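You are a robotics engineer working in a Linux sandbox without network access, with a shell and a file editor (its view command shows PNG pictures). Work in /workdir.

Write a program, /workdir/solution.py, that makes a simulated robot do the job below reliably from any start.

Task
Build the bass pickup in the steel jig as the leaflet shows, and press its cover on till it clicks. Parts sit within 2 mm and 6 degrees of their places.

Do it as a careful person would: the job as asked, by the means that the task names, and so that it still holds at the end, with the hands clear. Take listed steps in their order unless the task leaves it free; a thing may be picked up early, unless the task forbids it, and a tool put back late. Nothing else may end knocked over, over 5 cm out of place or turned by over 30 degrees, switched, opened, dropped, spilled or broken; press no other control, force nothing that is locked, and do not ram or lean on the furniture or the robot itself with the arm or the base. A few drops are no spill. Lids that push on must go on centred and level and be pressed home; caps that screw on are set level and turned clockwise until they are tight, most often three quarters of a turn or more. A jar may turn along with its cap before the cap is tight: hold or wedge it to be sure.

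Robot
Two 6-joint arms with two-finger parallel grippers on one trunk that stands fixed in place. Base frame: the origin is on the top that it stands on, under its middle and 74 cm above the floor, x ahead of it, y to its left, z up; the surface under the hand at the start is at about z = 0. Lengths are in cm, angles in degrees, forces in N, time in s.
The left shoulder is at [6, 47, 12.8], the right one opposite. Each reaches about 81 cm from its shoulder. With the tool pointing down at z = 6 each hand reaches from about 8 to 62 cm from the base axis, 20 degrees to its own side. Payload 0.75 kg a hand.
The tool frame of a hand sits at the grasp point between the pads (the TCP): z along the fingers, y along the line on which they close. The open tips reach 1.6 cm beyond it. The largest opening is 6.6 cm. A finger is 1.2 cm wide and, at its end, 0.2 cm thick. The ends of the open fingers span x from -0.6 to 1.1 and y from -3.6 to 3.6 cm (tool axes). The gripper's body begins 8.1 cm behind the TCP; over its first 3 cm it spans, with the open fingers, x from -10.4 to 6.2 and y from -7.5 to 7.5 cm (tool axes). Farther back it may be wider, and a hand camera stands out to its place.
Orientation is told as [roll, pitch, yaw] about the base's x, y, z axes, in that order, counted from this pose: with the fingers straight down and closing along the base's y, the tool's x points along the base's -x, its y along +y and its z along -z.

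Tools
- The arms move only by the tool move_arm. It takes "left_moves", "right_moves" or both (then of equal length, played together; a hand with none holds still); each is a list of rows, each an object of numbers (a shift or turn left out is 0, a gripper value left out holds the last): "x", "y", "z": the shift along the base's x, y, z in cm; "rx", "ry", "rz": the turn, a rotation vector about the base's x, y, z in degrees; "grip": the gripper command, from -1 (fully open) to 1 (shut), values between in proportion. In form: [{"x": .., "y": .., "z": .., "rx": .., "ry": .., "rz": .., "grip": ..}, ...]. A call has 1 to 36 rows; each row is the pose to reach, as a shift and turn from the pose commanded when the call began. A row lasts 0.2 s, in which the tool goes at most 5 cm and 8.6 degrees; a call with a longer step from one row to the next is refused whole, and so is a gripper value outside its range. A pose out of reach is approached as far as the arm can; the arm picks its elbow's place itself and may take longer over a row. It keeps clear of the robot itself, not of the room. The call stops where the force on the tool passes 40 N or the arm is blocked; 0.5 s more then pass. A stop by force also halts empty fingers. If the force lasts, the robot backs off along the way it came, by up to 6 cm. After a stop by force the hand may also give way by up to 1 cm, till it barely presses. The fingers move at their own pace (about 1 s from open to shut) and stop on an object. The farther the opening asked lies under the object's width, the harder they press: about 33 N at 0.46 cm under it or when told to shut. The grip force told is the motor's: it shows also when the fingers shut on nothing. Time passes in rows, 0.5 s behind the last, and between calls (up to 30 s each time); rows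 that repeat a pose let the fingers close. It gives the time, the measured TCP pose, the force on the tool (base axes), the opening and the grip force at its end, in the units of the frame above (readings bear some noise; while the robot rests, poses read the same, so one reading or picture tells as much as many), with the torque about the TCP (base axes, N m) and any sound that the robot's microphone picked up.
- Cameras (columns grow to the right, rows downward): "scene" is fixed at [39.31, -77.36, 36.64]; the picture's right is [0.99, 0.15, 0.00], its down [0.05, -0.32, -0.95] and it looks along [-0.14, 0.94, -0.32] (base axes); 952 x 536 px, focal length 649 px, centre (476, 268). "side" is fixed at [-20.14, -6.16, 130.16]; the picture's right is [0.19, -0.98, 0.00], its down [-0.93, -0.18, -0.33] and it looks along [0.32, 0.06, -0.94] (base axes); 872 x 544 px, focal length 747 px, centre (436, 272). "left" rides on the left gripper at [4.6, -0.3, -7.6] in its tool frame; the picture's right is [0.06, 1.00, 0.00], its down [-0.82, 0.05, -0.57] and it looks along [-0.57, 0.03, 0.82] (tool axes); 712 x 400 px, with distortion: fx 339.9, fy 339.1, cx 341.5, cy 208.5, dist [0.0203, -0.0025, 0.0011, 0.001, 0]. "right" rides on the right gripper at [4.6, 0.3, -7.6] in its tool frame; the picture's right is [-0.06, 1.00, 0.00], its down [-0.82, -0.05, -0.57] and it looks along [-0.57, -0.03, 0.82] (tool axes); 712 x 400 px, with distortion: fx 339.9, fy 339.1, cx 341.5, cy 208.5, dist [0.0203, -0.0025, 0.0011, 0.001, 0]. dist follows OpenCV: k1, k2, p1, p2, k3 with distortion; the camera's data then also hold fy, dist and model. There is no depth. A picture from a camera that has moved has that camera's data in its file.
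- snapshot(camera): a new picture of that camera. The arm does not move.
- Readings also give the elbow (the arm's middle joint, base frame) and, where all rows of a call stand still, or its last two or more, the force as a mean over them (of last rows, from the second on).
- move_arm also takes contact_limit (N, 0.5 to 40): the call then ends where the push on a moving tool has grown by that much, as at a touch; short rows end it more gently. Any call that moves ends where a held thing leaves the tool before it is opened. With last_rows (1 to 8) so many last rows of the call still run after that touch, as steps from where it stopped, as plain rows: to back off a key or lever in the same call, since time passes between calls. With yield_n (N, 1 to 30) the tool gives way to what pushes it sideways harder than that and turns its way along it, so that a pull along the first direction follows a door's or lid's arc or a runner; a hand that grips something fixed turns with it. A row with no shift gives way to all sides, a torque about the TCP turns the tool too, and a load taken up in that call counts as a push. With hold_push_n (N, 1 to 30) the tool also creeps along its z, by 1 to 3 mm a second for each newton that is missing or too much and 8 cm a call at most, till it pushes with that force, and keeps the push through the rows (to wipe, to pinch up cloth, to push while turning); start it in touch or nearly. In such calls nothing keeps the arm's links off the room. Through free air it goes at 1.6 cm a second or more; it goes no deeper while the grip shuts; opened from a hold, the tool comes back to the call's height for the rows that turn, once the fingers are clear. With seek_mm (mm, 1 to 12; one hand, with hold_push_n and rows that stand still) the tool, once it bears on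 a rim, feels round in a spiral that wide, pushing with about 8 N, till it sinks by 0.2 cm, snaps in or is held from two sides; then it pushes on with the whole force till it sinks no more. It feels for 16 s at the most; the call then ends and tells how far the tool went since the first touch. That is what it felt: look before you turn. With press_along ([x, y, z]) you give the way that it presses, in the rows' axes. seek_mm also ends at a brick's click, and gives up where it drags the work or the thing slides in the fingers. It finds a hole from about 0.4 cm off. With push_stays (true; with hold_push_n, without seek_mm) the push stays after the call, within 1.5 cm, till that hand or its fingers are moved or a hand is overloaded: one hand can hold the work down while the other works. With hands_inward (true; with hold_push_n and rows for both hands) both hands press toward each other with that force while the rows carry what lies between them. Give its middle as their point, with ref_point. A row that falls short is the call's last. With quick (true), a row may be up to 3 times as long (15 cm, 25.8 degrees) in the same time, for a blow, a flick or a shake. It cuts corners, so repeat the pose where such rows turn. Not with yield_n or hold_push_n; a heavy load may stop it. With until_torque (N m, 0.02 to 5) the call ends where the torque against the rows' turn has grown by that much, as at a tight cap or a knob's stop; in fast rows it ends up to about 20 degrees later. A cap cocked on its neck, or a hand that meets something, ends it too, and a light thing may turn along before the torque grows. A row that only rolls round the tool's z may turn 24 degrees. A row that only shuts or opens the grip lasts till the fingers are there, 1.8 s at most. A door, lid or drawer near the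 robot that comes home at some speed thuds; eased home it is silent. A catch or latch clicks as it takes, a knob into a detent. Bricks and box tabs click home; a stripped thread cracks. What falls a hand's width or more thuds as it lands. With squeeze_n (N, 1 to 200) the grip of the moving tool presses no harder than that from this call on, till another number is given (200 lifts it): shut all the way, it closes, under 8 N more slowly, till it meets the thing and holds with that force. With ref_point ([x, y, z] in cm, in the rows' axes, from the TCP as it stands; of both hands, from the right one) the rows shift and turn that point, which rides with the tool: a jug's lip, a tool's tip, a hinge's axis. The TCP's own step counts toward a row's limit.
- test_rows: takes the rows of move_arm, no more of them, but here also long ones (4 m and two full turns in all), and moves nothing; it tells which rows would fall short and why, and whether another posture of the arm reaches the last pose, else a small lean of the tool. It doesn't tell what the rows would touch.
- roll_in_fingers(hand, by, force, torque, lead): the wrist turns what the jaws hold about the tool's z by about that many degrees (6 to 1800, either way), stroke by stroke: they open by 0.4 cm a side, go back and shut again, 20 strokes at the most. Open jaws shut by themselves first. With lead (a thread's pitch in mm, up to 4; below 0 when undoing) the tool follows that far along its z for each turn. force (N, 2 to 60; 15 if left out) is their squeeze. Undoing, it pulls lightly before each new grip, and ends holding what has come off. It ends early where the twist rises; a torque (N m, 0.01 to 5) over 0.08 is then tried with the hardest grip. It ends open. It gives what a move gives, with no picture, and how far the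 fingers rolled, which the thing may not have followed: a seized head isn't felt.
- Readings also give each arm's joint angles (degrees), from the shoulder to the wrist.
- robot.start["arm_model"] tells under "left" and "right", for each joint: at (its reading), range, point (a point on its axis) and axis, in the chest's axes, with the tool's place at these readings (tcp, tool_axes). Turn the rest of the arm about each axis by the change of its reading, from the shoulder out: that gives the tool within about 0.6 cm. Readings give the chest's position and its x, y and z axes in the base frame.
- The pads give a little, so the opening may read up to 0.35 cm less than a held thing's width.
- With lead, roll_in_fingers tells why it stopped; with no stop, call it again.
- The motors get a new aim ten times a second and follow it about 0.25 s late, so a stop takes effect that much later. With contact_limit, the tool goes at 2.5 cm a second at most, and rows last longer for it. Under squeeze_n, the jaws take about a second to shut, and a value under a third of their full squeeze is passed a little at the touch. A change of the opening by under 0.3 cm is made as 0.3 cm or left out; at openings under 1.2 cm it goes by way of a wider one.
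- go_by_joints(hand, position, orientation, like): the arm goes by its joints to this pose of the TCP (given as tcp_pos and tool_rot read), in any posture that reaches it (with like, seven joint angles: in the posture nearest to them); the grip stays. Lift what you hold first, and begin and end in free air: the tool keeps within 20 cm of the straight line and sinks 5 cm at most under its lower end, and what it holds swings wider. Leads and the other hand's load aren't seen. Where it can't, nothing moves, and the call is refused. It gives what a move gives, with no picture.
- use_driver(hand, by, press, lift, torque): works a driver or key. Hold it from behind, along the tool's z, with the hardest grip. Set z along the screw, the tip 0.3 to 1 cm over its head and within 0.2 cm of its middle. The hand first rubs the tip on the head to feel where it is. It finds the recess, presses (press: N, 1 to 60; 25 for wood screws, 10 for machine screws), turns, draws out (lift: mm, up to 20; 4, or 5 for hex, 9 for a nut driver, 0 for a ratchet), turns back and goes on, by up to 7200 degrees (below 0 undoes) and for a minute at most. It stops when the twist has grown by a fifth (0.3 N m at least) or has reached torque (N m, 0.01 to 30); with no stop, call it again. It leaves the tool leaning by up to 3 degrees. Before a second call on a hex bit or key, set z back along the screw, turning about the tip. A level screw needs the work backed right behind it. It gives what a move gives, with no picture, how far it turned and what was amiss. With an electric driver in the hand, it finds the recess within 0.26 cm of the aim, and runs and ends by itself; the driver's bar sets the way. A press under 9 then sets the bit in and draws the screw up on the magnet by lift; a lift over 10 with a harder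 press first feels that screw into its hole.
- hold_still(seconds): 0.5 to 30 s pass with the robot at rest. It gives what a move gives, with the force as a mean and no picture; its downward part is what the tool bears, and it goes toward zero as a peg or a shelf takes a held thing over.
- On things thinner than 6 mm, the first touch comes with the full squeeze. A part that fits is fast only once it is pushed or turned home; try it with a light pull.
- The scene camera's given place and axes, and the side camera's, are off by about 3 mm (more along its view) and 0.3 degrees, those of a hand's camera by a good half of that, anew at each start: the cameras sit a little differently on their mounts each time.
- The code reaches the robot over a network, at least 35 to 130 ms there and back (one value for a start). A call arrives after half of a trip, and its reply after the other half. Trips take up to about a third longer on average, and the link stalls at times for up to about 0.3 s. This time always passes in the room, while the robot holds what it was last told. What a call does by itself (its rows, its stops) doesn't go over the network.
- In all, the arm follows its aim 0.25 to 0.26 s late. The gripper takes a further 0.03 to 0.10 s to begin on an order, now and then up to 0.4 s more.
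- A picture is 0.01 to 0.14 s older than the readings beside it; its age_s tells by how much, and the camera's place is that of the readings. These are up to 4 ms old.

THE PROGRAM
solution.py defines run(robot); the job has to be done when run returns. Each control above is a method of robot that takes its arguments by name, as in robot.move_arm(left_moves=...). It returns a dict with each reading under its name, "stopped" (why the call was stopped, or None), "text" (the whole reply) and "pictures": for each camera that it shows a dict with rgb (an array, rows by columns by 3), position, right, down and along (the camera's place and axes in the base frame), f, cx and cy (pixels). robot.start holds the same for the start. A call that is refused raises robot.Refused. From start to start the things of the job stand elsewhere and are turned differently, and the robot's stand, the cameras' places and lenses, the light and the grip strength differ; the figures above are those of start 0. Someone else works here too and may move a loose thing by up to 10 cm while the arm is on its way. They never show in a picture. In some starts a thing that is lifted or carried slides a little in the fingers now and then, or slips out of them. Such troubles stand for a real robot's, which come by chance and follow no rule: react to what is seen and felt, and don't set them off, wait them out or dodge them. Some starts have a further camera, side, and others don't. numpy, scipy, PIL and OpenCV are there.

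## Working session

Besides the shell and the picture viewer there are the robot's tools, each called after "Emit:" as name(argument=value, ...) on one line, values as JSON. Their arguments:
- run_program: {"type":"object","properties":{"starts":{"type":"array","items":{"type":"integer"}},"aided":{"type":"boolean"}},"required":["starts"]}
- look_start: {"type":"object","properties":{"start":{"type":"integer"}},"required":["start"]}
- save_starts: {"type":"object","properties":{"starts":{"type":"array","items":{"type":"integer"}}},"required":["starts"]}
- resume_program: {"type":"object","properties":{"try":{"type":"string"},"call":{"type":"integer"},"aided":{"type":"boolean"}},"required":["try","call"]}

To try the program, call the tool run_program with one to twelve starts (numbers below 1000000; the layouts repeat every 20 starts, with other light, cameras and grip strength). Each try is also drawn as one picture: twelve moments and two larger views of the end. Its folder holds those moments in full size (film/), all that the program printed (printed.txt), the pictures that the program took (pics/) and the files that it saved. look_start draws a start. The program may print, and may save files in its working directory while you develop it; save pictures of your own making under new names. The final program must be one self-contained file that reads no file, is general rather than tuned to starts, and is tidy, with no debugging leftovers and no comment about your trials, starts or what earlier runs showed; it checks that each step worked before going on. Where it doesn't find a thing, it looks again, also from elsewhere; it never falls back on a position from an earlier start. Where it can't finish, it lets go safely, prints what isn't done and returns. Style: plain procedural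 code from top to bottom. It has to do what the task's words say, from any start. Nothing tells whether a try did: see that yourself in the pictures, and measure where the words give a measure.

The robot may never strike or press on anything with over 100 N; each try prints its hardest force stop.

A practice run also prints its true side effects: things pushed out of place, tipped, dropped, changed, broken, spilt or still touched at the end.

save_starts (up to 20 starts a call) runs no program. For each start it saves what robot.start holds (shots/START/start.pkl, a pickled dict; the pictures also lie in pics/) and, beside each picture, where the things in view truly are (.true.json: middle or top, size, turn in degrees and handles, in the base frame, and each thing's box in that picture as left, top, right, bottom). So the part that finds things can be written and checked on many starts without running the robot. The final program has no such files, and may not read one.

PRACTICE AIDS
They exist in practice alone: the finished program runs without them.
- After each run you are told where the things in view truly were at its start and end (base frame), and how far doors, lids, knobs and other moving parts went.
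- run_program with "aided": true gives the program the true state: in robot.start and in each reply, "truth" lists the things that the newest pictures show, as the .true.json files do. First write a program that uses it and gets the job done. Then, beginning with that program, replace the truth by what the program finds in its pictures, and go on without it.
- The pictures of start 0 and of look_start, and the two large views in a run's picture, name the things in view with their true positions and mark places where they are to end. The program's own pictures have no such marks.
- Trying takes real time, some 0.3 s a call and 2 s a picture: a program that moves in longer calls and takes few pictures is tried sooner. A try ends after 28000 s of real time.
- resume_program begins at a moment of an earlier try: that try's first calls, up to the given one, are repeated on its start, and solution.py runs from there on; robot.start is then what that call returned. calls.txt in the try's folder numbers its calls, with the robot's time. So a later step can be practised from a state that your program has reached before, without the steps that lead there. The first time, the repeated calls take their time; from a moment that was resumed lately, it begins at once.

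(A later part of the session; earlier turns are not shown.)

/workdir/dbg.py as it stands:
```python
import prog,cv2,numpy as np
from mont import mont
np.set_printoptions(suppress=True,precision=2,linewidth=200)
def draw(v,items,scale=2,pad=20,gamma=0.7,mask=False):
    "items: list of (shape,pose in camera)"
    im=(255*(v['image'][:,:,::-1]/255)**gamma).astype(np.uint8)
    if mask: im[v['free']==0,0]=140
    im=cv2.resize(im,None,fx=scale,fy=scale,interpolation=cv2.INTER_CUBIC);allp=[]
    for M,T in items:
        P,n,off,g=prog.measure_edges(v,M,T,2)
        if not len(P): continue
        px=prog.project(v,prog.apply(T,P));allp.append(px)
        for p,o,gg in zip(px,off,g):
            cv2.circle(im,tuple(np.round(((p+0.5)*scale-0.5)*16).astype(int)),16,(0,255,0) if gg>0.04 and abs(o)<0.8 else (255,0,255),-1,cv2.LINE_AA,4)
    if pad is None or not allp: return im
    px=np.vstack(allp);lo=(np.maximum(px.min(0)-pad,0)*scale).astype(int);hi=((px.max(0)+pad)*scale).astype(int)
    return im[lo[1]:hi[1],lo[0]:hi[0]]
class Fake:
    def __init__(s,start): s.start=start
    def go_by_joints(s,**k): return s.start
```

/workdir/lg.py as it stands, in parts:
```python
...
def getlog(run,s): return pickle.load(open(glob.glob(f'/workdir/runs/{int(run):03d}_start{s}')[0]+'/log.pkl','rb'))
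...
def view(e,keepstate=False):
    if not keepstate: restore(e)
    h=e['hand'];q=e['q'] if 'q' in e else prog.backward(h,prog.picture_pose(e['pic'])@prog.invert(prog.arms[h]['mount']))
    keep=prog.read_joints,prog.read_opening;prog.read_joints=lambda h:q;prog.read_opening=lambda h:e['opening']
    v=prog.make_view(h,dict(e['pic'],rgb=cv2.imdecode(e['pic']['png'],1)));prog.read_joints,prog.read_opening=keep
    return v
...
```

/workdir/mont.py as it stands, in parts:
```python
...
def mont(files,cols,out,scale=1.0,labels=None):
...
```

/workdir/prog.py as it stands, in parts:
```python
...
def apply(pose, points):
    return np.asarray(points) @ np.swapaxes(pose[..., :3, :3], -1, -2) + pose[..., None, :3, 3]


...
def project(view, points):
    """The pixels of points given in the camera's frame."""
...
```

Emit:
run_program(starts=[112,113,114,115,116,117,118,119,111,126,133,134], aided=true)

```text
start 112: the program ran to its end; ended at 903 s after 475 calls; force stops 0; side effects: none; picture: runs/048_start112/film.png
truly, at the start (base frame, cm): base plate middle [18.4, 31.9, 1.6], turned -5.0 degrees; ferrite bar middle [17.9, 22.6, 2.0], turned -95.0 degrees; wound coil middle [31.0, 21.1, 1.6], turned 141.0 degrees; ferrite bar middle [22.5, 22.2, 2.0], turned -95.0 degrees; wound coil middle [38.6, 30.5, 1.3], turned 42.0 degrees; pole piece middle [40.6, -10.6, 0.9], turned -70.0 degrees; pole piece middle [15.1, -15.8, 1.8], turned 57.0 degrees; pole piece middle [13.3, -20.2, 0.9], turned -124.0 degrees; pole piece middle [10.1, -18.0, 0.9], turned -134.0 degrees; pole piece middle [22.1, -8.0, 0.5], turned 60.0 degrees; pole piece middle [38.0, -27.2, 0.9], turned -78.0 degrees; pole piece middle [29.0, -23.6, 1.8], turned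 -145.0 degrees; pole piece middle [13.4, -7.8, 0.5], turned 88.0 degrees; pickup cover middle [34.9, -15.4, 2.1], turned -99.0 degrees; pole board middle [27.0, -17.5, 0.7], turned -90.0 degrees; leaflet middle [52.5, 3.0, 13.3], turned -90.0 degrees
truly, at the end (base frame, cm): base plate middle [25.0, 3.1, 2.6], turned 90.0 degrees; ferrite bar middle [23.8, 3.1, 2.4], turned -90.0 degrees; wound coil middle [23.9, 3.1, 3.5], turned -90.0 degrees; ferrite bar middle [26.2, 3.1, 2.4], turned -90.0 degrees; wound coil middle [26.2, 3.1, 3.5], turned 90.0 degrees; pole piece middle [26.2, 2.2, 3.7], turned 22.0 degrees; pole piece middle [23.9, 0.3, 3.7], turned 150.0 degrees; pole piece middle [23.9, 2.1, 3.7], turned 150.0 degrees; pole piece middle [23.9, 4.0, 3.7], turned 137.0 degrees; pole piece middle [26.2, 5.8, 3.7], turned -89.0 degrees; pole piece middle [26.2, 0.4, 3.7], turned -80.0 degrees; pole piece middle [23.8, 5.8, 3.7], turned 124.0 degrees; pole piece middle [26.2, 4.0, 3.7], turned 135.0 degrees; pickup cover middle [25.0, 3.1, 3.2], turned -90.0 degrees; coil board middle [27.7, 21.7, 0.8], turned -95.0 degrees; pole board middle [27.0, -17.5, 0.7], turned -90.0 degrees
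The pickup is built and its cover has clicked home.
end t 902.9 real 930 built 14 calls 475 pics 140

start 113: the program ran to its end; ended at 893 s after 465 calls; force stops 0; side effects: none; picture: runs/048_start113/film.png
truly, at the start (base frame, cm): base plate middle [26.6, 28.1, 1.8], turned -88.0 degrees; ferrite bar middle [8.0, 27.3, 2.0], turned -88.0 degrees; wound coil middle [28.9, 36.9, 1.5], turned -157.0 degrees; ferrite bar middle [12.6, 27.5, 2.0], turned -88.0 degrees; wound coil middle [20.8, 27.8, 1.6], turned -88.0 degrees; pole piece middle [15.8, -21.9, 0.9], turned 131.0 degrees; pole piece middle [0.8, -20.3, 0.9], turned 49.0 degrees; pole piece middle [2.3, -16.7, 0.9], turned -101.0 degrees; pole piece middle [10.3, -25.1, 0.9], turned 7.0 degrees; pole piece middle [16.7, -14.4, 1.8], turned -115.0 degrees; pole piece middle [17.1, -17.8, 1.8], turned -83.0 degrees; pole piece middle [24.3, -20.0, 1.8], turned 41.0 degrees; pole piece middle [15.0, -4.2, 1.8], turned 118.0 degrees; pickup cover middle [24.7, -12.3, 2.1], turned -176.0 degrees; leaflet middle [42.8, 11.1, 13.3], turned -91.0 degrees; pole board middle [17.0, -12.5, 0.7], turned -90.0 degrees
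truly, at the end (base frame, cm): base plate middle [15.0, 8.0, 2.6], turned -90.0 degrees; ferrite bar middle [16.1, 8.0, 2.4], turned -90.0 degrees; wound coil middle [16.1, 8.0, 3.5], turned 90.0 degrees; ferrite bar middle [13.8, 8.1, 2.4], turned 90.0 degrees; wound coil middle [13.8, 8.0, 3.5], turned 90.0 degrees; pole piece middle [16.1, 5.3, 3.7], turned -5.0 degrees; pole piece middle [16.1, 8.9, 3.7], turned -13.0 degrees; pole piece middle [16.1, 10.7, 3.7], turned -171.0 degrees; pole piece middle [16.1, 7.1, 3.7], turned -45.0 degrees; pole piece middle [13.8, 10.7, 3.7], turned -93.0 degrees; pole piece middle [13.8, 7.1, 3.7], turned -134.0 degrees; pole piece middle [13.8, 5.3, 3.7], turned -13.0 degrees; pole piece middle [13.8, 8.9, 3.7], turned -166.0 degrees; pickup cover middle [15.0, 8.0, 3.2], turned 90.0 degrees; coil board middle [17.8, 27.7, 0.8], turned -88.0 degrees; pole board middle [17.0, -12.5, 0.7], turned -90.0 degrees
the left arm was stopped: stopped in row 8 (left hand): the held thing left the tool; the commanded pose is now the measured one
the left arm was stopped: stopped in row 19 (left hand): the held thing left the tool; the commanded pose is now the measured one
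The pickup is built and its cover has clicked home.
end t 893.0 real 929 built 14 calls 465 pics 144

start 114: the program ran to its end; ended at 798 s after 414 calls; force stops 0; side effects: none; picture: runs/048_start114/film.png
truly, at the start (base frame, cm): base plate middle [43.1, 34.3, 1.8], turned -78.0 degrees; ferrite bar middle [22.2, 33.5, 2.0], turned -90.0 degrees; wound coil middle [30.2, 33.5, 1.6], turned -90.0 degrees; ferrite bar middle [26.8, 33.5, 2.0], turned -90.0 degrees; wound coil middle [30.9, 43.0, 1.3], turned -167.0 degrees; pole piece middle [28.6, -11.0, 1.8], turned -98.0 degrees; pole piece middle [14.1, -10.8, 0.9], turned 102.0 degrees; pole piece middle [19.8, -19.0, 0.9], turned 77.0 degrees; pole piece middle [24.4, -9.6, 1.8], turned -117.0 degrees; pole piece middle [28.1, -15.1, 1.8], turned 33.0 degrees; pole piece middle [18.4, 1.8, 0.9], turned -89.0 degrees; pole piece middle [37.3, 0.9, 1.8], turned -109.0 degrees; pole piece middle [33.5, -1.2, 1.8], turned -4.0 degrees; pickup cover middle [35.0, -12.6, 2.1], turned -68.0 degrees; pole board middle [32.0, -7.5, 0.7], turned -90.0 degrees; steel pickup jig middle [30.0, 13.0, 1.0], turned -90.0 degrees
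truly, at the end (base frame, cm): base plate middle [30.0, 13.0, 2.6], turned -90.0 degrees; ferrite bar middle [28.8, 13.1, 2.4], turned 90.0 degrees; wound coil middle [28.8, 13.1, 3.5], turned 90.0 degrees; ferrite bar middle [31.1, 13.1, 2.4], turned -90.0 degrees; wound coil middle [31.1, 13.0, 3.4], turned -90.0 degrees; pole piece middle [28.8, 15.7, 3.7], turned -150.0 degrees; pole piece middle [31.1, 13.9, 3.7], turned 156.0 degrees; pole piece middle [28.8, 13.9, 3.7], turned -10.0 degrees; pole piece middle [31.1, 12.1, 3.7], turned -121.0 degrees; pole piece middle [28.8, 12.1, 3.7], turned 30.0 degrees; pole piece middle [31.1, 15.7, 3.7], turned -2.0 degrees; pole piece middle [31.1, 10.3, 3.7], turned -59.0 degrees; pole piece middle [28.8, 10.3, 3.7], turned 41.0 degrees; pickup cover middle [30.0, 13.0, 3.2], turned -90.0 degrees; coil board middle [32.0, 33.5, 0.8], turned -90.0 degrees; steel pickup jig middle [30.0, 13.0, 1.0], turned -90.0 degrees
The pickup is built and its cover has clicked home.
end t 797.8 real 852 built 14 calls 414 pics 133

start 115: the program ran to its end; ended at 840 s after 447 calls; force stops 0; side effects: none; picture: runs/048_start115/film.png
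truly, at the start (base frame, cm): base plate middle [35.6, 19.5, 1.7], turned -178.0 degrees; ferrite bar middle [17.2, 28.5, 2.0], turned -90.0 degrees; wound coil middle [36.1, 33.2, 1.6], turned 107.0 degrees; ferrite bar middle [21.8, 28.5, 2.0], turned -90.0 degrees; wound coil middle [30.0, 28.5, 1.6], turned -90.0 degrees; pole piece middle [33.2, -21.8, 0.9], turned -102.0 degrees; pole piece middle [17.1, -26.5, 0.9], turned -83.0 degrees; pole piece middle [12.4, -24.7, 0.9], turned 170.0 degrees; pole piece middle [13.2, -14.6, 0.5], turned -94.0 degrees; pole piece middle [38.6, -10.0, 1.8], turned 34.0 degrees; pole piece middle [23.0, -20.7, 1.8], turned -18.0 degrees; pole piece middle [26.8, -18.6, 1.8], turned -30.0 degrees; pole piece middle [14.6, -5.2, 1.8], turned 166.0 degrees; pickup cover middle [33.0, -12.5, 2.1], turned -90.0 degrees; steel pickup jig middle [25.0, 8.0, 1.0], turned -90.0 degrees; leaflet middle [52.5, 8.0, 13.3], turned -90.0 degrees
truly, at the end (base frame, cm): base plate middle [25.0, 8.0, 2.6], turned 90.0 degrees; wound coil middle [23.8, 8.1, 3.5], turned 90.0 degrees; ferrite bar middle [23.8, 8.0, 2.4], turned -90.0 degrees; wound coil middle [26.2, 8.1, 3.5], turned -90.0 degrees; pole piece middle [23.8, 9.0, 3.7], turned -89.0 degrees; pole piece middle [26.2, 5.4, 3.7], turned -176.0 degrees; pole piece middle [26.2, 7.2, 3.7], turned 82.0 degrees; pole piece middle [26.2, 10.8, 3.7], turned 90.0 degrees; pole piece middle [26.2, 9.0, 3.7], turned -148.0 degrees; pole piece middle [23.8, 7.2, 3.7], turned -112.0 degrees; pole piece middle [23.8, 5.4, 3.7], turned -118.0 degrees; pole piece middle [23.9, 10.8, 3.7], turned 76.0 degrees; pickup cover middle [25.0, 8.0, 3.2], turned -90.0 degrees; coil board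 middle [27.0, 28.5, 0.8], turned -90.0 degrees; pole board middle [27.0, -12.5, 0.7], turned -90.0 degrees; steel pickup jig middle [25.0, 8.0, 1.0], turned -90.0 degrees
The pickup is built and its cover has clicked home.
end t 840.1 real 892 built 14 calls 447 pics 133

start 116: the program ran to its end; ended at 1129 s after 606 calls; force stops 0; side effects: none; picture: runs/048_start116/film.png
truly, at the start (base frame, cm): base plate middle [25.8, 23.5, 1.8], turned -90.0 degrees; ferrite bar middle [7.2, 23.5, 2.0], turned -90.0 degrees; wound coil middle [30.1, 30.8, 1.5], turned -179.0 degrees; ferrite bar middle [11.8, 23.5, 2.0], turned -90.0 degrees; wound coil middle [18.6, 15.4, 1.6], turned -14.0 degrees; pole piece middle [14.2, -16.6, 1.8], turned -174.0 degrees; pole piece middle [10.0, -32.4, 0.9], turned -32.0 degrees; pole piece middle [2.1, -25.6, 0.9], turned 45.0 degrees; pole piece middle [5.8, -28.7, 0.9], turned 153.0 degrees; pole piece middle [17.9, -13.2, 1.8], turned -151.0 degrees; pole piece middle [17.1, -9.1, 1.8], turned -98.0 degrees; pole piece middle [25.2, -22.4, 1.8], turned -103.0 degrees; pole piece middle [28.2, -22.3, 1.8], turned -157.0 degrees; pickup cover middle [23.6, -15.2, 2.1], turned -87.0 degrees; leaflet middle [42.7, 3.3, 13.3], turned -90.0 degrees; steel pickup jig middle [15.0, 3.0, 1.0], turned -90.0 degrees
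truly, at the end (base frame, cm): base plate middle [15.0, 3.0, 2.6], turned -90.0 degrees; ferrite bar middle [13.8, 3.0, 2.4], turned -90.0 degrees; wound coil middle [13.8, 3.0, 3.5], turned 90.0 degrees; ferrite bar middle [16.1, 3.0, 2.4], turned -90.0 degrees; wound coil middle [16.1, 3.0, 3.4], turned -90.0 degrees; pole piece middle [13.8, 2.2, 3.7], turned 137.0 degrees; pole piece middle [16.1, 5.7, 3.7], turned -134.0 degrees; pole piece middle [16.1, 3.9, 3.7], turned -30.0 degrees; pole piece middle [16.1, 2.1, 3.7], turned 92.0 degrees; pole piece middle [13.8, 5.8, 3.7], turned 168.0 degrees; pole piece middle [16.1, 0.3, 3.7], turned -154.0 degrees; pole piece middle [13.8, 0.4, 3.7], turned -71.0 degrees; pole piece middle [13.8, 4.0, 3.7], turned 48.0 degrees; pickup cover middle [15.0, 3.0, 3.2], turned -90.0 degrees; coil board middle [17.0, 23.5, 0.8], turned -90.0 degrees; pole board middle [17.6, -15.6, 0.7], turned -86.0 degrees
the left arm cannot reach there
the left arm was stopped: stopped in row 12 (left hand): the held thing left the tool; the commanded pose is now the measured one
the upright coil is not where it was
neither hand can take the coil where it lies
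neither hand can take the coil where it lies
neither hand can take the coil where it lies
the coil is not where it was
the left arm was stopped: stopped in row 7 (left hand): the held thing left the tool; the commanded pose is now the measured one
the coil is not where it was
The pickup is built and its cover has clicked home.
end t 1129.1 real 1093 built 14 calls 606 pics 193

start 117: the program ran to its end; ended at 880 s after 457 calls; force stops 0; side effects: none; picture: runs/048_start117/film.png
truly, at the start (base frame, cm): base plate middle [30.4, 28.3, 1.8], turned 95.0 degrees; ferrite bar middle [12.2, 23.5, 2.0], turned -90.0 degrees; wound coil middle [18.1, 31.9, 1.6], turned -173.0 degrees; ferrite bar middle [16.8, 23.5, 2.0], turned -90.0 degrees; wound coil middle [32.3, 15.4, 1.6], turned 41.0 degrees; pole piece middle [21.2, -17.9, 1.8], turned 80.0 degrees; pole piece middle [7.6, -32.4, 0.9], turned -136.0 degrees; pole piece middle [14.4, -30.0, 0.9], turned -173.0 degrees; pole piece middle [15.2, -20.0, 1.8], turned -50.0 degrees; pole piece middle [20.6, -8.0, 0.5], turned -1.0 degrees; pole piece middle [22.9, -23.4, 1.8], turned -163.0 degrees; pole piece middle [30.8, -19.9, 1.8], turned -25.0 degrees; pole piece middle [8.5, -14.1, 0.9], turned -36.0 degrees; pickup cover middle [28.6, -12.6, 2.1], turned 150.0 degrees; pole board middle [22.0, -17.5, 0.7], turned -90.0 degrees; leaflet middle [47.5, 3.0, 13.3], turned -90.0 degrees
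truly, at the end (base frame, cm): base plate middle [20.0, 3.0, 2.6], turned -90.0 degrees; ferrite bar middle [21.2, 2.9, 2.4], turned -90.0 degrees; wound coil middle [18.9, 3.0, 3.5], turned -90.0 degrees; ferrite bar middle [18.8, 2.9, 2.4], turned -90.0 degrees; wound coil middle [21.2, 3.0, 3.5], turned -90.0 degrees; pole piece middle [18.9, 2.1, 3.7], turned 13.0 degrees; pole piece middle [21.2, 3.9, 3.7], turned 60.0 degrees; pole piece middle [21.2, 0.3, 3.7], turned -147.0 degrees; pole piece middle [18.8, 5.7, 3.7], turned -134.0 degrees; pole piece middle [21.2, 5.7, 3.7], turned -2.0 degrees; pole piece middle [18.9, 0.3, 3.7], turned -85.0 degrees; pole piece middle [18.8, 3.9, 3.7], turned -162.0 degrees; pole piece middle [21.2, 2.1, 3.7], turned -122.0 degrees; pickup cover middle [20.0, 3.0, 3.2], turned 90.0 degrees; coil board middle [22.0, 23.5, 0.8], turned -90.0 degrees; pole board middle [22.0, -17.5, 0.7], turned -90.0 degrees
The pickup is built and its cover has clicked home.
end t 879.9 real 879 built 14 calls 457 pics 141

start 118: the program ran to its end; ended at 859 s after 448 calls; force stops 0; side effects: none; picture: runs/048_start118/film.png
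truly, at the start (base frame, cm): base plate middle [38.2, 9.4, 1.7], turned -77.0 degrees; ferrite bar middle [17.2, 18.5, 2.0], turned -90.0 degrees; wound coil middle [16.7, 10.6, 1.6], turned -180.0 degrees; ferrite bar middle [21.8, 18.5, 2.0], turned -90.0 degrees; wound coil middle [30.2, 13.3, 1.6], turned -87.0 degrees; pole piece middle [21.6, -21.3, 1.8], turned 27.0 degrees; pole piece middle [10.7, -22.9, 0.9], turned 118.0 degrees; pole piece middle [16.0, -30.7, 1.8], turned -25.0 degrees; pole piece middle [11.8, -34.4, 0.9], turned 121.0 degrees; pole piece middle [40.3, -13.7, 0.9], turned 179.0 degrees; pole piece middle [35.4, -29.9, 1.8], turned 1.0 degrees; pole piece middle [37.8, -18.9, 1.8], turned 19.0 degrees; pole piece middle [26.6, -16.0, 1.8], turned -50.0 degrees; pickup cover middle [28.6, -23.4, 2.1], turned 7.0 degrees; leaflet middle [52.5, -2.0, 13.3], turned -90.0 degrees; pole board middle [27.0, -22.5, 0.7], turned -90.0 degrees
truly, at the end (base frame, cm): base plate middle [25.0, -2.0, 2.6], turned -90.0 degrees; ferrite bar middle [26.1, -2.0, 2.4], turned 90.0 degrees; wound coil middle [26.1, -2.1, 3.5], turned -90.0 degrees; ferrite bar middle [23.8, -2.0, 2.4], turned -90.0 degrees; wound coil middle [23.9, -2.0, 3.4], turned -90.0 degrees; pole piece middle [23.8, -4.8, 3.7], turned -21.0 degrees; pole piece middle [26.1, -3.0, 3.7], turned -152.0 degrees; pole piece middle [23.9, -3.0, 3.7], turned 4.0 degrees; pole piece middle [26.1, -1.2, 3.7], turned -28.0 degrees; pole piece middle [26.1, -4.8, 3.7], turned 61.0 degrees; pole piece middle [26.1, 0.6, 3.7], turned -88.0 degrees; pole piece middle [23.9, 0.6, 3.7], turned 75.0 degrees; pole piece middle [23.9, -1.2, 3.7], turned 36.0 degrees; pickup cover middle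 [25.0, -2.0, 3.2], turned -90.0 degrees; pole board middle [27.0, -22.5, 0.7], turned -90.0 degrees; coil board middle [27.0, 18.5, 0.8], turned -90.0 degrees
the left arm was stopped: stopped in row 9 (left hand): the held thing left the tool; the commanded pose is now the measured one
the right arm was stopped: stopped in row 7 (right hand): the held thing left the tool; the commanded pose is now the measured one
The pickup is built and its cover has clicked home.
end t 859.1 real 873 built 14 calls 448 pics 136

start 119: the program ran to its end; ended at 846 s after 441 calls; force stops 0; side effects: none; picture: runs/048_start119/film.png
truly, at the start (base frame, cm): base plate middle [30.8, 23.5, 1.8], turned -90.0 degrees; ferrite bar middle [12.2, 23.5, 2.0], turned -90.0 degrees; wound coil middle [29.8, 14.1, 1.1], turned 180.0 degrees; ferrite bar middle [16.8, 23.5, 2.0], turned -90.0 degrees; wound coil middle [35.8, 30.7, 0.7], turned 89.0 degrees; pole piece middle [19.0, -17.1, 1.8], turned -41.0 degrees; pole piece middle [2.7, -23.9, 0.9], turned 53.0 degrees; pole piece middle [6.4, -28.1, 0.9], turned 58.0 degrees; pole piece middle [8.8, -18.9, 0.9], turned -144.0 degrees; pole piece middle [15.6, -8.0, 0.5], turned -11.0 degrees; pole piece middle [21.4, -12.7, 1.8], turned -178.0 degrees; pole piece middle [15.3, -13.8, 1.8], turned 12.0 degrees; pole piece middle [23.8, -23.3, 1.8], turned 167.0 degrees; pickup cover middle [29.7, -12.0, 2.1], turned -134.0 degrees; leaflet middle [47.5, 3.0, 13.3], turned -90.0 degrees; pole board middle [22.0, -17.5, 0.7], turned -90.0 degrees
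truly, at the end (base frame, cm): base plate middle [20.0, 3.0, 2.6], turned 90.0 degrees; ferrite bar middle [18.8, 3.1, 2.4], turned -90.0 degrees; wound coil middle [18.8, 3.1, 3.5], turned -90.0 degrees; ferrite bar middle [21.1, 3.0, 2.4], turned -90.0 degrees; wound coil middle [21.1, 3.0, 3.4], turned -90.0 degrees; pole piece middle [18.8, 4.0, 3.7], turned -117.0 degrees; pole piece middle [21.1, 4.0, 3.7], turned -26.0 degrees; pole piece middle [21.1, 2.2, 3.7], turned -52.0 degrees; pole piece middle [21.1, 0.3, 3.7], turned 122.0 degrees; pole piece middle [21.1, 5.8, 3.7], turned -45.0 degrees; pole piece middle [18.8, 2.2, 3.7], turned -106.0 degrees; pole piece middle [18.8, 5.8, 3.7], turned -67.0 degrees; pole piece middle [18.8, 0.3, 3.7], turned -117.0 degrees; pickup cover middle [20.0, 3.0, 3.2], turned -90.0 degrees; coil board middle [22.0, 23.5, 0.8], turned -90.0 degrees; pole board middle [22.0, -17.5, 0.7], turned -90.0 degrees
The pickup is built and its cover has clicked home.
end t 846.5 real 863 built 14 calls 441 pics 134

start 111: the program ran to its end; ended at 763 s after 413 calls; force stops 0; side effects: none; picture: runs/048_start111/film.png
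truly, at the start (base frame, cm): base plate middle [25.8, 15.2, 1.8], turned 6.0 degrees; ferrite bar middle [22.2, 23.5, 2.0], turned -90.0 degrees; wound coil middle [29.7, 32.9, 1.3], turned -12.0 degrees; ferrite bar middle [26.8, 23.5, 2.0], turned -90.0 degrees; wound coil middle [18.8, 32.8, 1.2], turned -179.0 degrees; pole piece middle [31.1, -18.6, 1.8], turned 1.0 degrees; pole piece middle [16.7, -20.1, 0.9], turned -165.0 degrees; pole piece middle [23.3, -28.6, 0.9], turned -73.0 degrees; pole piece middle [14.7, -23.7, 0.9], turned -45.0 degrees; pole piece middle [30.6, -10.9, 1.8], turned 134.0 degrees; pole piece middle [34.8, -26.8, 0.9], turned -127.0 degrees; pole piece middle [24.5, -11.2, 1.8], turned -75.0 degrees; pole piece middle [27.1, -8.2, 0.9], turned 127.0 degrees; pickup cover middle [41.2, -12.3, 2.1], turned -167.0 degrees; pole board middle [32.0, -17.5, 0.7], turned -90.0 degrees; coil board middle [32.0, 23.5, 0.8], turned -90.0 degrees
truly, at the end (base frame, cm): base plate middle [30.0, 3.0, 2.6], turned -90.0 degrees; ferrite bar middle [28.9, 3.1, 2.4], turned -90.0 degrees; wound coil middle [28.9, 3.0, 3.5], turned 90.0 degrees; ferrite bar middle [31.2, 3.1, 2.4], turned -90.0 degrees; wound coil middle [31.2, 3.1, 3.5], turned -90.0 degrees; pole piece middle [28.9, 5.7, 3.7], turned -91.0 degrees; pole piece middle [31.2, 3.9, 3.7], turned 104.0 degrees; pole piece middle [31.2, 2.1, 3.7], turned -162.0 degrees; pole piece middle [31.2, 5.8, 3.7], turned -136.0 degrees; pole piece middle [28.9, 0.3, 3.7], turned 132.0 degrees; pole piece middle [31.2, 0.3, 3.7], turned -117.0 degrees; pole piece middle [28.9, 3.9, 3.7], turned -76.0 degrees; pole piece middle [28.9, 2.2, 3.7], turned 122.0 degrees; pickup cover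 middle [30.0, 3.0, 3.2], turned -90.0 degrees; coil board middle [32.0, 23.5, 0.8], turned -90.0 degrees; pole board middle [32.0, -17.5, 0.7], turned -90.0 degrees
The pickup is built and its cover has clicked home.
end t 762.9 real 836 built 14 calls 413 pics 134

start 126: the program ran to its end; ended at 851 s after 445 calls; force stops 0; side effects: none; picture: runs/048_start126/film.png
truly, at the start (base frame, cm): base plate middle [29.8, 26.3, 1.6], turned -157.0 degrees; ferrite bar middle [7.7, 16.7, 2.0], turned -89.0 degrees; wound coil middle [14.2, 26.4, 1.4], turned -111.0 degrees; ferrite bar middle [12.3, 16.7, 2.0], turned -89.0 degrees; wound coil middle [25.6, 15.7, 1.6], turned -153.0 degrees; pole piece middle [23.5, -14.2, 1.8], turned -178.0 degrees; pole piece middle [1.2, -30.5, 0.9], turned -130.0 degrees; pole piece middle [4.1, -34.4, 0.9], turned -47.0 degrees; pole piece middle [10.3, -34.0, 0.9], turned 85.0 degrees; pole piece middle [18.5, -14.3, 1.8], turned -152.0 degrees; pole piece middle [21.5, -29.7, 1.8], turned -86.0 degrees; pole piece middle [28.5, -17.0, 1.8], turned -84.0 degrees; pole piece middle [18.5, -31.2, 0.5], turned -175.0 degrees; pickup cover middle [23.1, -21.6, 2.1], turned -89.0 degrees; leaflet middle [42.5, -2.0, 13.3], turned -90.0 degrees; steel pickup jig middle [15.0, -2.0, 1.0], turned -90.0 degrees
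truly, at the end (base frame, cm): base plate middle [15.0, -2.0, 2.6], turned 90.0 degrees; ferrite bar middle [13.8, -2.0, 2.4], turned -90.0 degrees; wound coil middle [16.1, -2.0, 3.5], turned 90.0 degrees; ferrite bar middle [16.1, -2.0, 2.4], turned -89.0 degrees; wound coil middle [13.8, -1.9, 3.5], turned 90.0 degrees; pole piece middle [13.8, -4.6, 3.7], turned 146.0 degrees; pole piece middle [16.1, -1.1, 3.7], turned 122.0 degrees; pole piece middle [16.1, -4.7, 3.7], turned -166.0 degrees; pole piece middle [13.8, 0.8, 3.7], turned -58.0 degrees; pole piece middle [13.8, -2.9, 3.7], turned -79.0 degrees; pole piece middle [13.8, -1.0, 3.7], turned -97.0 degrees; pole piece middle [16.1, -2.9, 3.7], turned -50.0 degrees; pole piece middle [16.1, 0.7, 3.7], turned -165.0 degrees; pickup cover middle [15.0, -2.0, 3.2], turned -90.0 degrees; pole board middle [17.2, -21.7, 0.7], turned -89.0 degrees; coil board middle [17.5, 16.8, 0.8], turned -89.0 degrees
the pole is not where it was
The pickup is built and its cover has clicked home.
end t 851.2 real 863 built 14 calls 445 pics 136

start 133: the program ran to its end; ended at 763 s after 403 calls; force stops 0; side effects: none; picture: runs/048_start133/film.png
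truly, at the start (base frame, cm): base plate middle [26.6, 28.1, 1.8], turned -88.0 degrees; ferrite bar middle [8.0, 27.3, 2.0], turned -88.0 degrees; wound coil middle [28.9, 36.9, 1.5], turned -157.0 degrees; ferrite bar middle [12.6, 27.5, 2.0], turned -88.0 degrees; wound coil middle [20.8, 27.8, 1.6], turned -88.0 degrees; pole piece middle [15.8, -21.9, 0.9], turned 131.0 degrees; pole piece middle [0.8, -20.3, 0.9], turned 49.0 degrees; pole piece middle [2.3, -16.7, 0.9], turned -101.0 degrees; pole piece middle [10.3, -25.1, 0.9], turned 7.0 degrees; pole piece middle [16.7, -14.4, 1.8], turned -115.0 degrees; pole piece middle [17.1, -17.8, 1.8], turned -83.0 degrees; pole piece middle [24.3, -20.0, 1.8], turned 41.0 degrees; pole piece middle [15.0, -4.2, 1.8], turned 118.0 degrees; pickup cover middle [24.7, -12.3, 2.1], turned -176.0 degrees; leaflet middle [42.8, 11.1, 13.3], turned -91.0 degrees; coil board middle [17.8, 27.7, 0.8], turned -88.0 degrees
truly, at the end (base frame, cm): base plate middle [15.0, 8.0, 2.6], turned -90.0 degrees; ferrite bar middle [16.1, 7.9, 2.4], turned -90.0 degrees; wound coil middle [16.1, 7.9, 3.5], turned -90.0 degrees; ferrite bar middle [13.8, 8.0, 2.4], turned 90.0 degrees; wound coil middle [13.8, 7.9, 3.5], turned 90.0 degrees; pole piece middle [16.1, 5.2, 3.7], turned -6.0 degrees; pole piece middle [16.1, 8.8, 3.7], turned -12.0 degrees; pole piece middle [16.1, 10.6, 3.7], turned -172.0 degrees; pole piece middle [16.1, 7.0, 3.7], turned -42.0 degrees; pole piece middle [13.8, 10.6, 3.7], turned -86.0 degrees; pole piece middle [13.8, 7.0, 3.7], turned -131.0 degrees; pole piece middle [13.8, 5.2, 3.7], turned -7.0 degrees; pole piece middle [13.8, 8.8, 3.7], turned -166.0 degrees; pickup cover middle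 [15.0, 8.0, 3.2], turned 90.0 degrees; coil board middle [17.8, 27.7, 0.8], turned -88.0 degrees; pole board middle [17.0, -12.5, 0.7], turned -90.0 degrees
The pickup is built and its cover has clicked home.
end t 762.7 real 813 built 14 calls 403 pics 129

start 134: the program ran to its end; ended at 835 s after 439 calls; force stops 0; side effects: none; picture: runs/048_start134/film.png
truly, at the start (base frame, cm): base plate middle [43.1, 34.3, 1.8], turned -78.0 degrees; ferrite bar middle [22.2, 33.5, 2.0], turned -90.0 degrees; wound coil middle [30.2, 33.5, 1.6], turned -90.0 degrees; ferrite bar middle [26.8, 33.5, 2.0], turned -90.0 degrees; wound coil middle [31.0, 43.0, 1.3], turned -167.0 degrees; pole piece middle [28.6, -11.0, 1.8], turned -98.0 degrees; pole piece middle [14.1, -10.8, 0.9], turned 102.0 degrees; pole piece middle [19.8, -19.0, 0.9], turned 77.0 degrees; pole piece middle [24.4, -9.6, 1.8], turned -117.0 degrees; pole piece middle [28.1, -15.2, 1.8], turned 33.0 degrees; pole piece middle [18.4, 1.8, 0.9], turned -89.0 degrees; pole piece middle [37.3, 0.9, 1.8], turned -110.0 degrees; pole piece middle [33.5, -1.2, 1.8], turned -4.0 degrees; pickup cover middle [35.0, -12.6, 2.1], turned -68.0 degrees; coil board middle [32.0, 33.5, 0.8], turned -90.0 degrees; pole board middle [32.0, -7.5, 0.7], turned -90.0 degrees
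truly, at the end (base frame, cm): base plate middle [30.0, 13.0, 2.6], turned -90.0 degrees; ferrite bar middle [28.8, 13.0, 2.4], turned 90.0 degrees; wound coil middle [28.8, 13.0, 3.5], turned -90.0 degrees; ferrite bar middle [31.1, 13.0, 2.4], turned -90.0 degrees; wound coil middle [31.1, 13.0, 3.5], turned -90.0 degrees; pole piece middle [28.8, 13.9, 3.7], turned -147.0 degrees; pole piece middle [31.1, 15.7, 3.7], turned 161.0 degrees; pole piece middle [31.1, 10.3, 3.7], turned -12.0 degrees; pole piece middle [31.1, 12.1, 3.7], turned 152.0 degrees; pole piece middle [28.8, 15.7, 3.7], turned 31.0 degrees; pole piece middle [31.1, 13.9, 3.7], turned -1.0 degrees; pole piece middle [28.8, 12.1, 3.7], turned -63.0 degrees; pole piece middle [28.8, 10.3, 3.7], turned 38.0 degrees; pickup cover middle [30.0, 13.0, 3.2], turned -90.0 degrees; coil board middle [32.0, 33.5, 0.8], turned -90.0 degrees; steel pickup jig middle [30.0, 13.0, 1.0], turned -90.0 degrees
The pickup is built and its cover has clicked home.
end t 835.1 real 886 built 14 calls 439 pics 140
```

```bash
cd /workdir; for s in 113 116 118; do echo == $s; grep -B1 "REPLY" runs/048_start$s/log.txt | grep picked | cut -c1-120; done; grep -v "held mm\|aim side\|lift\|settle\|hole" runs/048_start116/log.txt | sed -n '2,200p' | awk '$1<760' | sed 's/ po\[[^]]*\][0-9.]*//g; s/  */ /g' | cut -c1-190
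```

```text
== 113
 261 #131 v44  picked left w 2.14 pinch [0.56 0.   1.02] axis [-0.27  0.   -0.96] q [ 59.   4. 128. -10.  64. -24.]
 296 #149 v48  picked left w 2.14 pinch [0.54 0.   0.91] axis [-0.27  0.   -0.96] q [ -0.   5. 132.  31.  63.   0.]
== 116
 311 #161 v52  picked left w 2.13 pinch [0.58 0.   1.06] axis [-0.41  0.   -0.91] q [ 59.  19. 110.  24.  33. 128.]
== 118
 307 #153 v49  picked left w 2.14 pinch [-1.07  0.    0.97] axis [ 0.  0. -1.] q [  74.   13.  112.   -0.   50. -110.]
 769 #402 v123  picked right w 5.0 pinch [-3.09  0.    1.48] axis [ 0.  0. -1.] q [ 50.   2. 126.  -1.  52.  46.]
 119 #63 v23 PART plate 0
 135 #65 v24 again 0.13 plate [25.81 23.4 1.42] sh 0.98/238 | est-true [ 0. -0.1 -0. ] tilt 1/0
 140 #67 v25 again 0.07 plate [25.87 23.38 1.46] sh 0.96/237 | est-true [ 0.1 -0.1 0. ] tilt 1/0
 147 #71 v25 picked left w 4.48 pinch [-3.98 0. 0.8 ] axis [ 0.28 0. -0.96] q [ 34. -6. 141. 24. 39. -77.]
 157 #77 v28 lowered True 0.00
 163 #81 v29 seated plate mm [ 0.6 0.1 -0.1] deg [0.1 0.5 0.2] sh 0.95/239 | est-true [-0.2 0.3 0. ] tilt 0/0
 163 #81 v29 PART bar 0
 168 #83 v30 again 0.13 bar [ 7.16 23.6 1.88] sh 0.93/43 | est-true [-0. 0.1 -0.1] tilt 0/0
 172 #85 v31 again 0.11 bar [ 7.24 23.66 1.93] sh 0.87/69 | est-true [ 0. 0.2 -0.1] tilt 1/0
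 179 #89 v31 picked left w 1.08 pinch [0.09 0. 0.53] axis [ 0.4 0. -0.92] q [ 71. -21. 157. 38. 29. -51.]
 200 #105 v38 lowered True 0.40
 206 #109 v39 seated bar mm [ 0.4 -0.7 -0.1] deg [-0. -0. -0.1] sh 0.95/129 | est-true [-0.2 0.2 0. ] tilt 0/0
 206 #109 v39 PART bar 1
 217 #113 v40 again 0.07 bar [11.83 23.7 1.93] sh 0.94/54 | est-true [ 0. 0.2 -0.1] tilt 0/0
 220 #115 v41 again 0.04 bar [11.84 23.74 1.96] sh 0.87/54 | est-true [ 0. 0.2 -0. ] tilt 0/0
 228 #119 v41 picked left w 1.08 pinch [-0. 0. 0.46] axis [-0.14 0. -0.99] q [ 73. -13. 146. 4. 41. 157.]
 241 #128 v45 lowered True 0.28
 248 #132 v46 seated bar mm [-0.1 0.1 -0.1] deg [-0. 0. -0.1] sh 1.00/54 | est-true [-0.2 0.2 0. ] tilt 0/0
 248 #132 v46 PART coil 0
 256 #135 v47 again 0.10 coil [18.51 15.43 1.81] sh 0.74/133 | est-true [-0.1 0. 0.2] tilt 5/0
 260 #137 v48 again 0.04 coil [18.53 15.41 1.78] sh 0.83/119 | est-true [-0.1 0. 0.2] tilt 8/0
 269 #142 v48 picked left w 2.13 pinch [0.49 0. 1. ] axis [-0.4 0. -0.92] q [ 53. 18. 110. 24. 69. 23.]
 279 #147 v50 TROUBLE in lower the left arm cannot reach there
 279 #147 v50 place coil [25. 4.] 90
 293 #153 v50 PART coil 0
 298 #155 v51 again 0.28 coil [25.12 3.88 0.87] sh 0.76/135 | est-true [0. 0.1 0.2] tilt 17/0
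 303 #157 v52 again 0.12 coil [25.05 3.96 0.82] sh 0.95/126 | est-true [-0.1 0.2 0.1] tilt 1/0
 311 #161 v52 picked left w 2.13 pinch [0.58 0. 1.06] axis [-0.41 0. -0.91] q [ 59. 19. 110. 24. 33. 128.]
 311 #162 v52 REPLY move_arm stopped in row 12 (left hand): the held thing left the tool; the commanded pose is now the measured one None
 316 #164 v52 TROUBLE in send the left arm was stopped: stopped in row 12 (left hand): the held thing left the tool; the commanded pose is now the measured one
 331 #173 v55 astray coil None sh 0.62/134 
 331 #173 v55 astray upright coil mm [ 2.2 -24.7 39.9] deg [22.4 8.3 -3.4] sh 0.86/204 | est-true [-1.2 0.2 1.9] tilt 24/90
 331 #173 v55 over jig coil [(array([17.66, 3.58, 5. ]), 88, 1, '| est-true [-1.4 0.1 1.5] tilt 24/90')] []
 342 #177 v57 looked about [13.8 4.91 9.86] co[ 23.4 -15. 2.2]0.95 co[30.1 30.7 1.7]0.85 up[17.7 3.6 5. ]1.00
 342 #177 v57 PART coil 0
 350 #180 v58 again inf upright coil [17.66 3.58 5. ] sh 0.53/60 | est-true [-1.2 0.2 1.9] tilt 24/90
 362 #187 v61 astray coil None sh 0.67/111 
 362 #187 v61 astray upright coil mm [ 6.7 -42.3 6.1] deg [ 7.1 -4.7 3.7] sh 0.93/71 | est-true [ 0.2 0.4 -1.4] tilt 9/90
 362 #187 v61 over jig coil [(array([19.13, 3.8 , 1.7 ]), 93, 1, '| est-true [ 0.2 0.4 -1.8] tilt 9/90')] []
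 374 #191 v63 looked about [17.66 3.58 5. ] co[ 23.4 -15. 2.2]0.95 co[30.1 30.7 1.7]0.85 up[19.1 3.8 1.7]1.00
 374 #191 v63 TROUBLE in approach the upright coil is not where it was
 374 #191 v63 PART coil 0
 381 #194 v64 again 0.87 upright coil [18.43 4.22 1.99] sh 0.76/54 | est-true [-0.5 0.8 -1.1] tilt 8/90
 385 #196 v65 again 0.28 upright coil [18.4 3.95 2.01] sh 0.86/62 | est-true [-0.5 0.5 -1.1] tilt 6/90
 392 #200 v65 picked left w 1.26 pinch [-2.07 0. 1.41] axis [-0.01 0. -1. ] q [ 71. 28. 87. 8. 66. 156.]
 392 #200 v65 place upright coil [19. 38.] 180
 414 #207 v65 PART coil 0
 419 #209 v66 again 1.13 coil [19.49 39. 0.47] sh 0.63/92 | est-true [ 0.3 0.4 -0.6] tilt 1/90
 422 #211 v67 again 0.91 coil [19.81 38.79 -0.35] sh 0.62/120 | est-true [ 0.6 0.2 -1.5] tilt 16/90
 422 #211 v67 TROUBLE in plan_grasp neither hand can take the coil where it lies
 422 #211 v67 PART coil 0
 422 #211 v67 TROUBLE in plan_grasp neither hand can take the coil where it lies
 435 #215 v68 again 0.03 coil [30.12 30.75 1.67] sh 0.97/107 | est-true [ 0. -0.1 0.2] tilt 11/10
 439 #217 v69 again 0.08 coil [30.17 30.8 1.64] sh 0.97/126 | est-true [0.1 0. 0.1] tilt 10/10
 450 #224 v69 picked left w 2.13 pinch [-1.05 0. 0.93] axis [ 0.41 0. -0.91] q [ 40. -7. 139. -13. 39. 47.]
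 463 #233 v73 lowered True 0.20
 470 #237 v74 seated coil mm [ 0.4 0. -0. ] deg [-0. -0.1 -0.2] sh 0.97/132 | est-true [-0.3 0.3 0. ] tilt 0/0
 470 #237 v74 PART coil 1
 470 #237 v74 TROUBLE in plan_grasp neither hand can take the coil where it lies
 482 #244 v77 astray coil None sh 0.98/58 
 482 #244 v77 astray upright coil None sh 0.00/0 
 482 #244 v77 over jig coil [] [0]
 535 #273 v91 searched ('coil', 1) co[ 23.4 -15. 2.2]0.95
 535 #273 v91 PART coil 1
 544 #279 v94 astray coil None sh 1.00/114 
 544 #279 v94 astray upright coil None sh 0.00/0 
 544 #279 v94 over jig coil [] [0]
 559 #284 v96 searched ('coil', 2) co[ 23.4 -15. 2.2]0.95 co[19.1 37.8 0.8]0.60
 559 #284 v96 PART coil 1
 563 #286 v97 again inf coil [19.1 37.75 0.83] sh 0.52/124 | est-true [-0.1 -0.8 -0.3] tilt 8/90
 569 #290 v99 looked about [19.1 37.75 0.83] co[ 23.4 -15. 2.2]0.95 up[19.4 38.5 1.1]0.79
 569 #290 v99 TROUBLE in approach the coil is not where it was
 569 #290 v99 PART coil 1
 578 #294 v100 again 0.26 upright coil [19.68 38.53 0.97] sh 0.77/76 | est-true [ 0.5 -0.1 -0.1] tilt 5/90
 581 #296 v101 again 0.80 upright coil [19.07 38.34 0.5 ] sh 0.94/66 | est-true [-0.1 -0.3 -0.6] tilt 10/90
 590 #300 v102 again 0.38 upright coil [19.38 38.37 0.72] sh 0.79/76 | est-true [ 0.2 -0.2 -0.4] tilt 10/90
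 593 #302 v103 again 0.28 upright coil [19.15 38.28 0.59] sh 0.73/76 | est-true [-0. -0.3 -0.5] tilt 11/90
 602 #307 v103 picked left w 1.26 pinch [-0. 0. 1.49] axis [-0.4 0. -0.91] q [ 11. -7. 146. 19. 62. -4.]
 602 #307 v103 place upright coil [21. 38.] 0
 602 #308 v103 REPLY move_arm stopped in row 7 (left hand): the held thing left the tool; the commanded pose is now the measured one None
 607 #310 v103 TROUBLE in send the left arm was stopped: stopped in row 7 (left hand): the held thing left the tool; the commanded pose is now the measured one
 616 #316 v105 looked about [19.68 38.94 11.16] co[ 23.4 -15. 2.2]0.95 up[20.5 39.6 0.8]0.77
 616 #316 v105 PART coil 1
 624 #319 v106 again 0.51 upright coil [20.13 39.45 1.17] sh 0.80/66 | est-true [ 0.1 -0.2 0.1] tilt 5/90
 627 #321 v107 again 1.02 upright coil [20.64 39.53 0.29] sh 0.85/66 | est-true [ 0.6 -0.1 -0.8] tilt 10/90
 629 #323 v108 again 0.51 upright coil [20.48 39.53 0.78] sh 0.77/66 | est-true [ 0.5 -0.1 -0.3] tilt 10/90
 632 #325 v109 again 0.73 upright coil [19.84 39.23 0.93] sh 0.85/66 | est-true [-0.2 -0.4 -0.2] tilt 13/90
 641 #329 v110 again 0.36 upright coil [20.13 39.37 1.07] sh 0.94/66 | est-true [ 0.1 -0.2 -0. ] tilt 13/90
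 644 #331 v111 again 0.24 upright coil [20.31 39.37 1.23] sh 0.83/58 | est-true [ 0.3 -0.2 0.1] tilt 14/90
 652 #336 v111 picked left w 1.29 pinch [2.08 0. 1.49] axis [-0.27 0. -0.96] q [ 3. -18. 152. 21. 52. 7.]
 652 #336 v111 place upright coil [23. 40.] 0
 668 #342 v111 PART coil 1
 681 #346 v112 again inf coil [23. 40. 0.65] sh 0.49/124 | est-true [ 0.2 0.5 -0. ] tilt 0/180
 693 #352 v114 looked about [23. 40. 0.65] co[ 23.4 -15. 2.2]0.95 co[23. 39.4 1. ]0.78
 693 #352 v114 TROUBLE in approach the coil is not where it was
 693 #352 v114 PART coil 1
 697 #354 v115 again 0.05 coil [22.99 39.35 0.98] sh 0.77/116 | est-true [ 0.2 -0.2 0.3] tilt 11/180
 700 #356 v116 again 0.24 coil [23.12 39.44 0.8 ] sh 0.70/116 | est-true [ 0.3 -0.1 0.1] tilt 1/180
 708 #361 v116 picked left w 2.13 pinch [0.59 0. 0.86] axis [-0.14 0. -0.99] q [ 21. -8. 143. 3. 55. 11.]
 726 #373 v121 lowered True 0.48
 732 #377 v122 seated coil mm [0.2 0. 0. ] deg [ 0. 0. -0.1] sh 0.94/127 | est-true [-0.2 0.1 0.1] tilt 0/180
 732 #377 v122 PART pole 0
 746 #382 v123 again 0.03 pole [ 25.03 -22.2 1.82] sh 0.00/0 | est-true [-0.2 0.2 0. ] tilt 0/0
 749 #384 v124 again 0.01 pole [ 25.03 -22.19 1.82] sh 0.00/0 | est-true [-0.2 0.2 0. ] tilt 0/0
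 757 #389 v124 picked right w 0.8 pinch [-0.04 0. 1.4 ] axis [-0.41 0. -0.91] q [ 41. -4. 140. 31. 33. 99.]
```

```bash
cd /workdir; cat > t64.py <<'E'
from lg import *
P=prog;S=P.state
L=getlog(48,116);ims=[]
for k in (68,69,115,116,122,101,106,110,111):
    v=view(L[k]);f=L[k]['fits'][-1];kind=f[1] if isinstance(f[1],str) else 'coil'
    pts=P.project(v,P.apply(f[2],[[x*5.3,y*1.8,z] for x in(-1,1) for y in (-1,1) for z in (0,2)]))
    lo=np.maximum(pts.min(0),0).astype(int);hi=pts.max(0).astype(int)
    im=(255*(v['image'][lo[1]:hi[1],lo[0]:hi[0],::-1]/255)**0.7).astype(np.uint8)
    s=520/max(im.shape[:2]);ims.append(cv2.resize(im,None,fx=s,fy=s,interpolation=cv2.INTER_CUBIC))
mont(ims,3,'tmp/v.png',1,(68,69,115,116,122,101,106,110,111))
E
python3 t64.py
```

```text
(no output)
```

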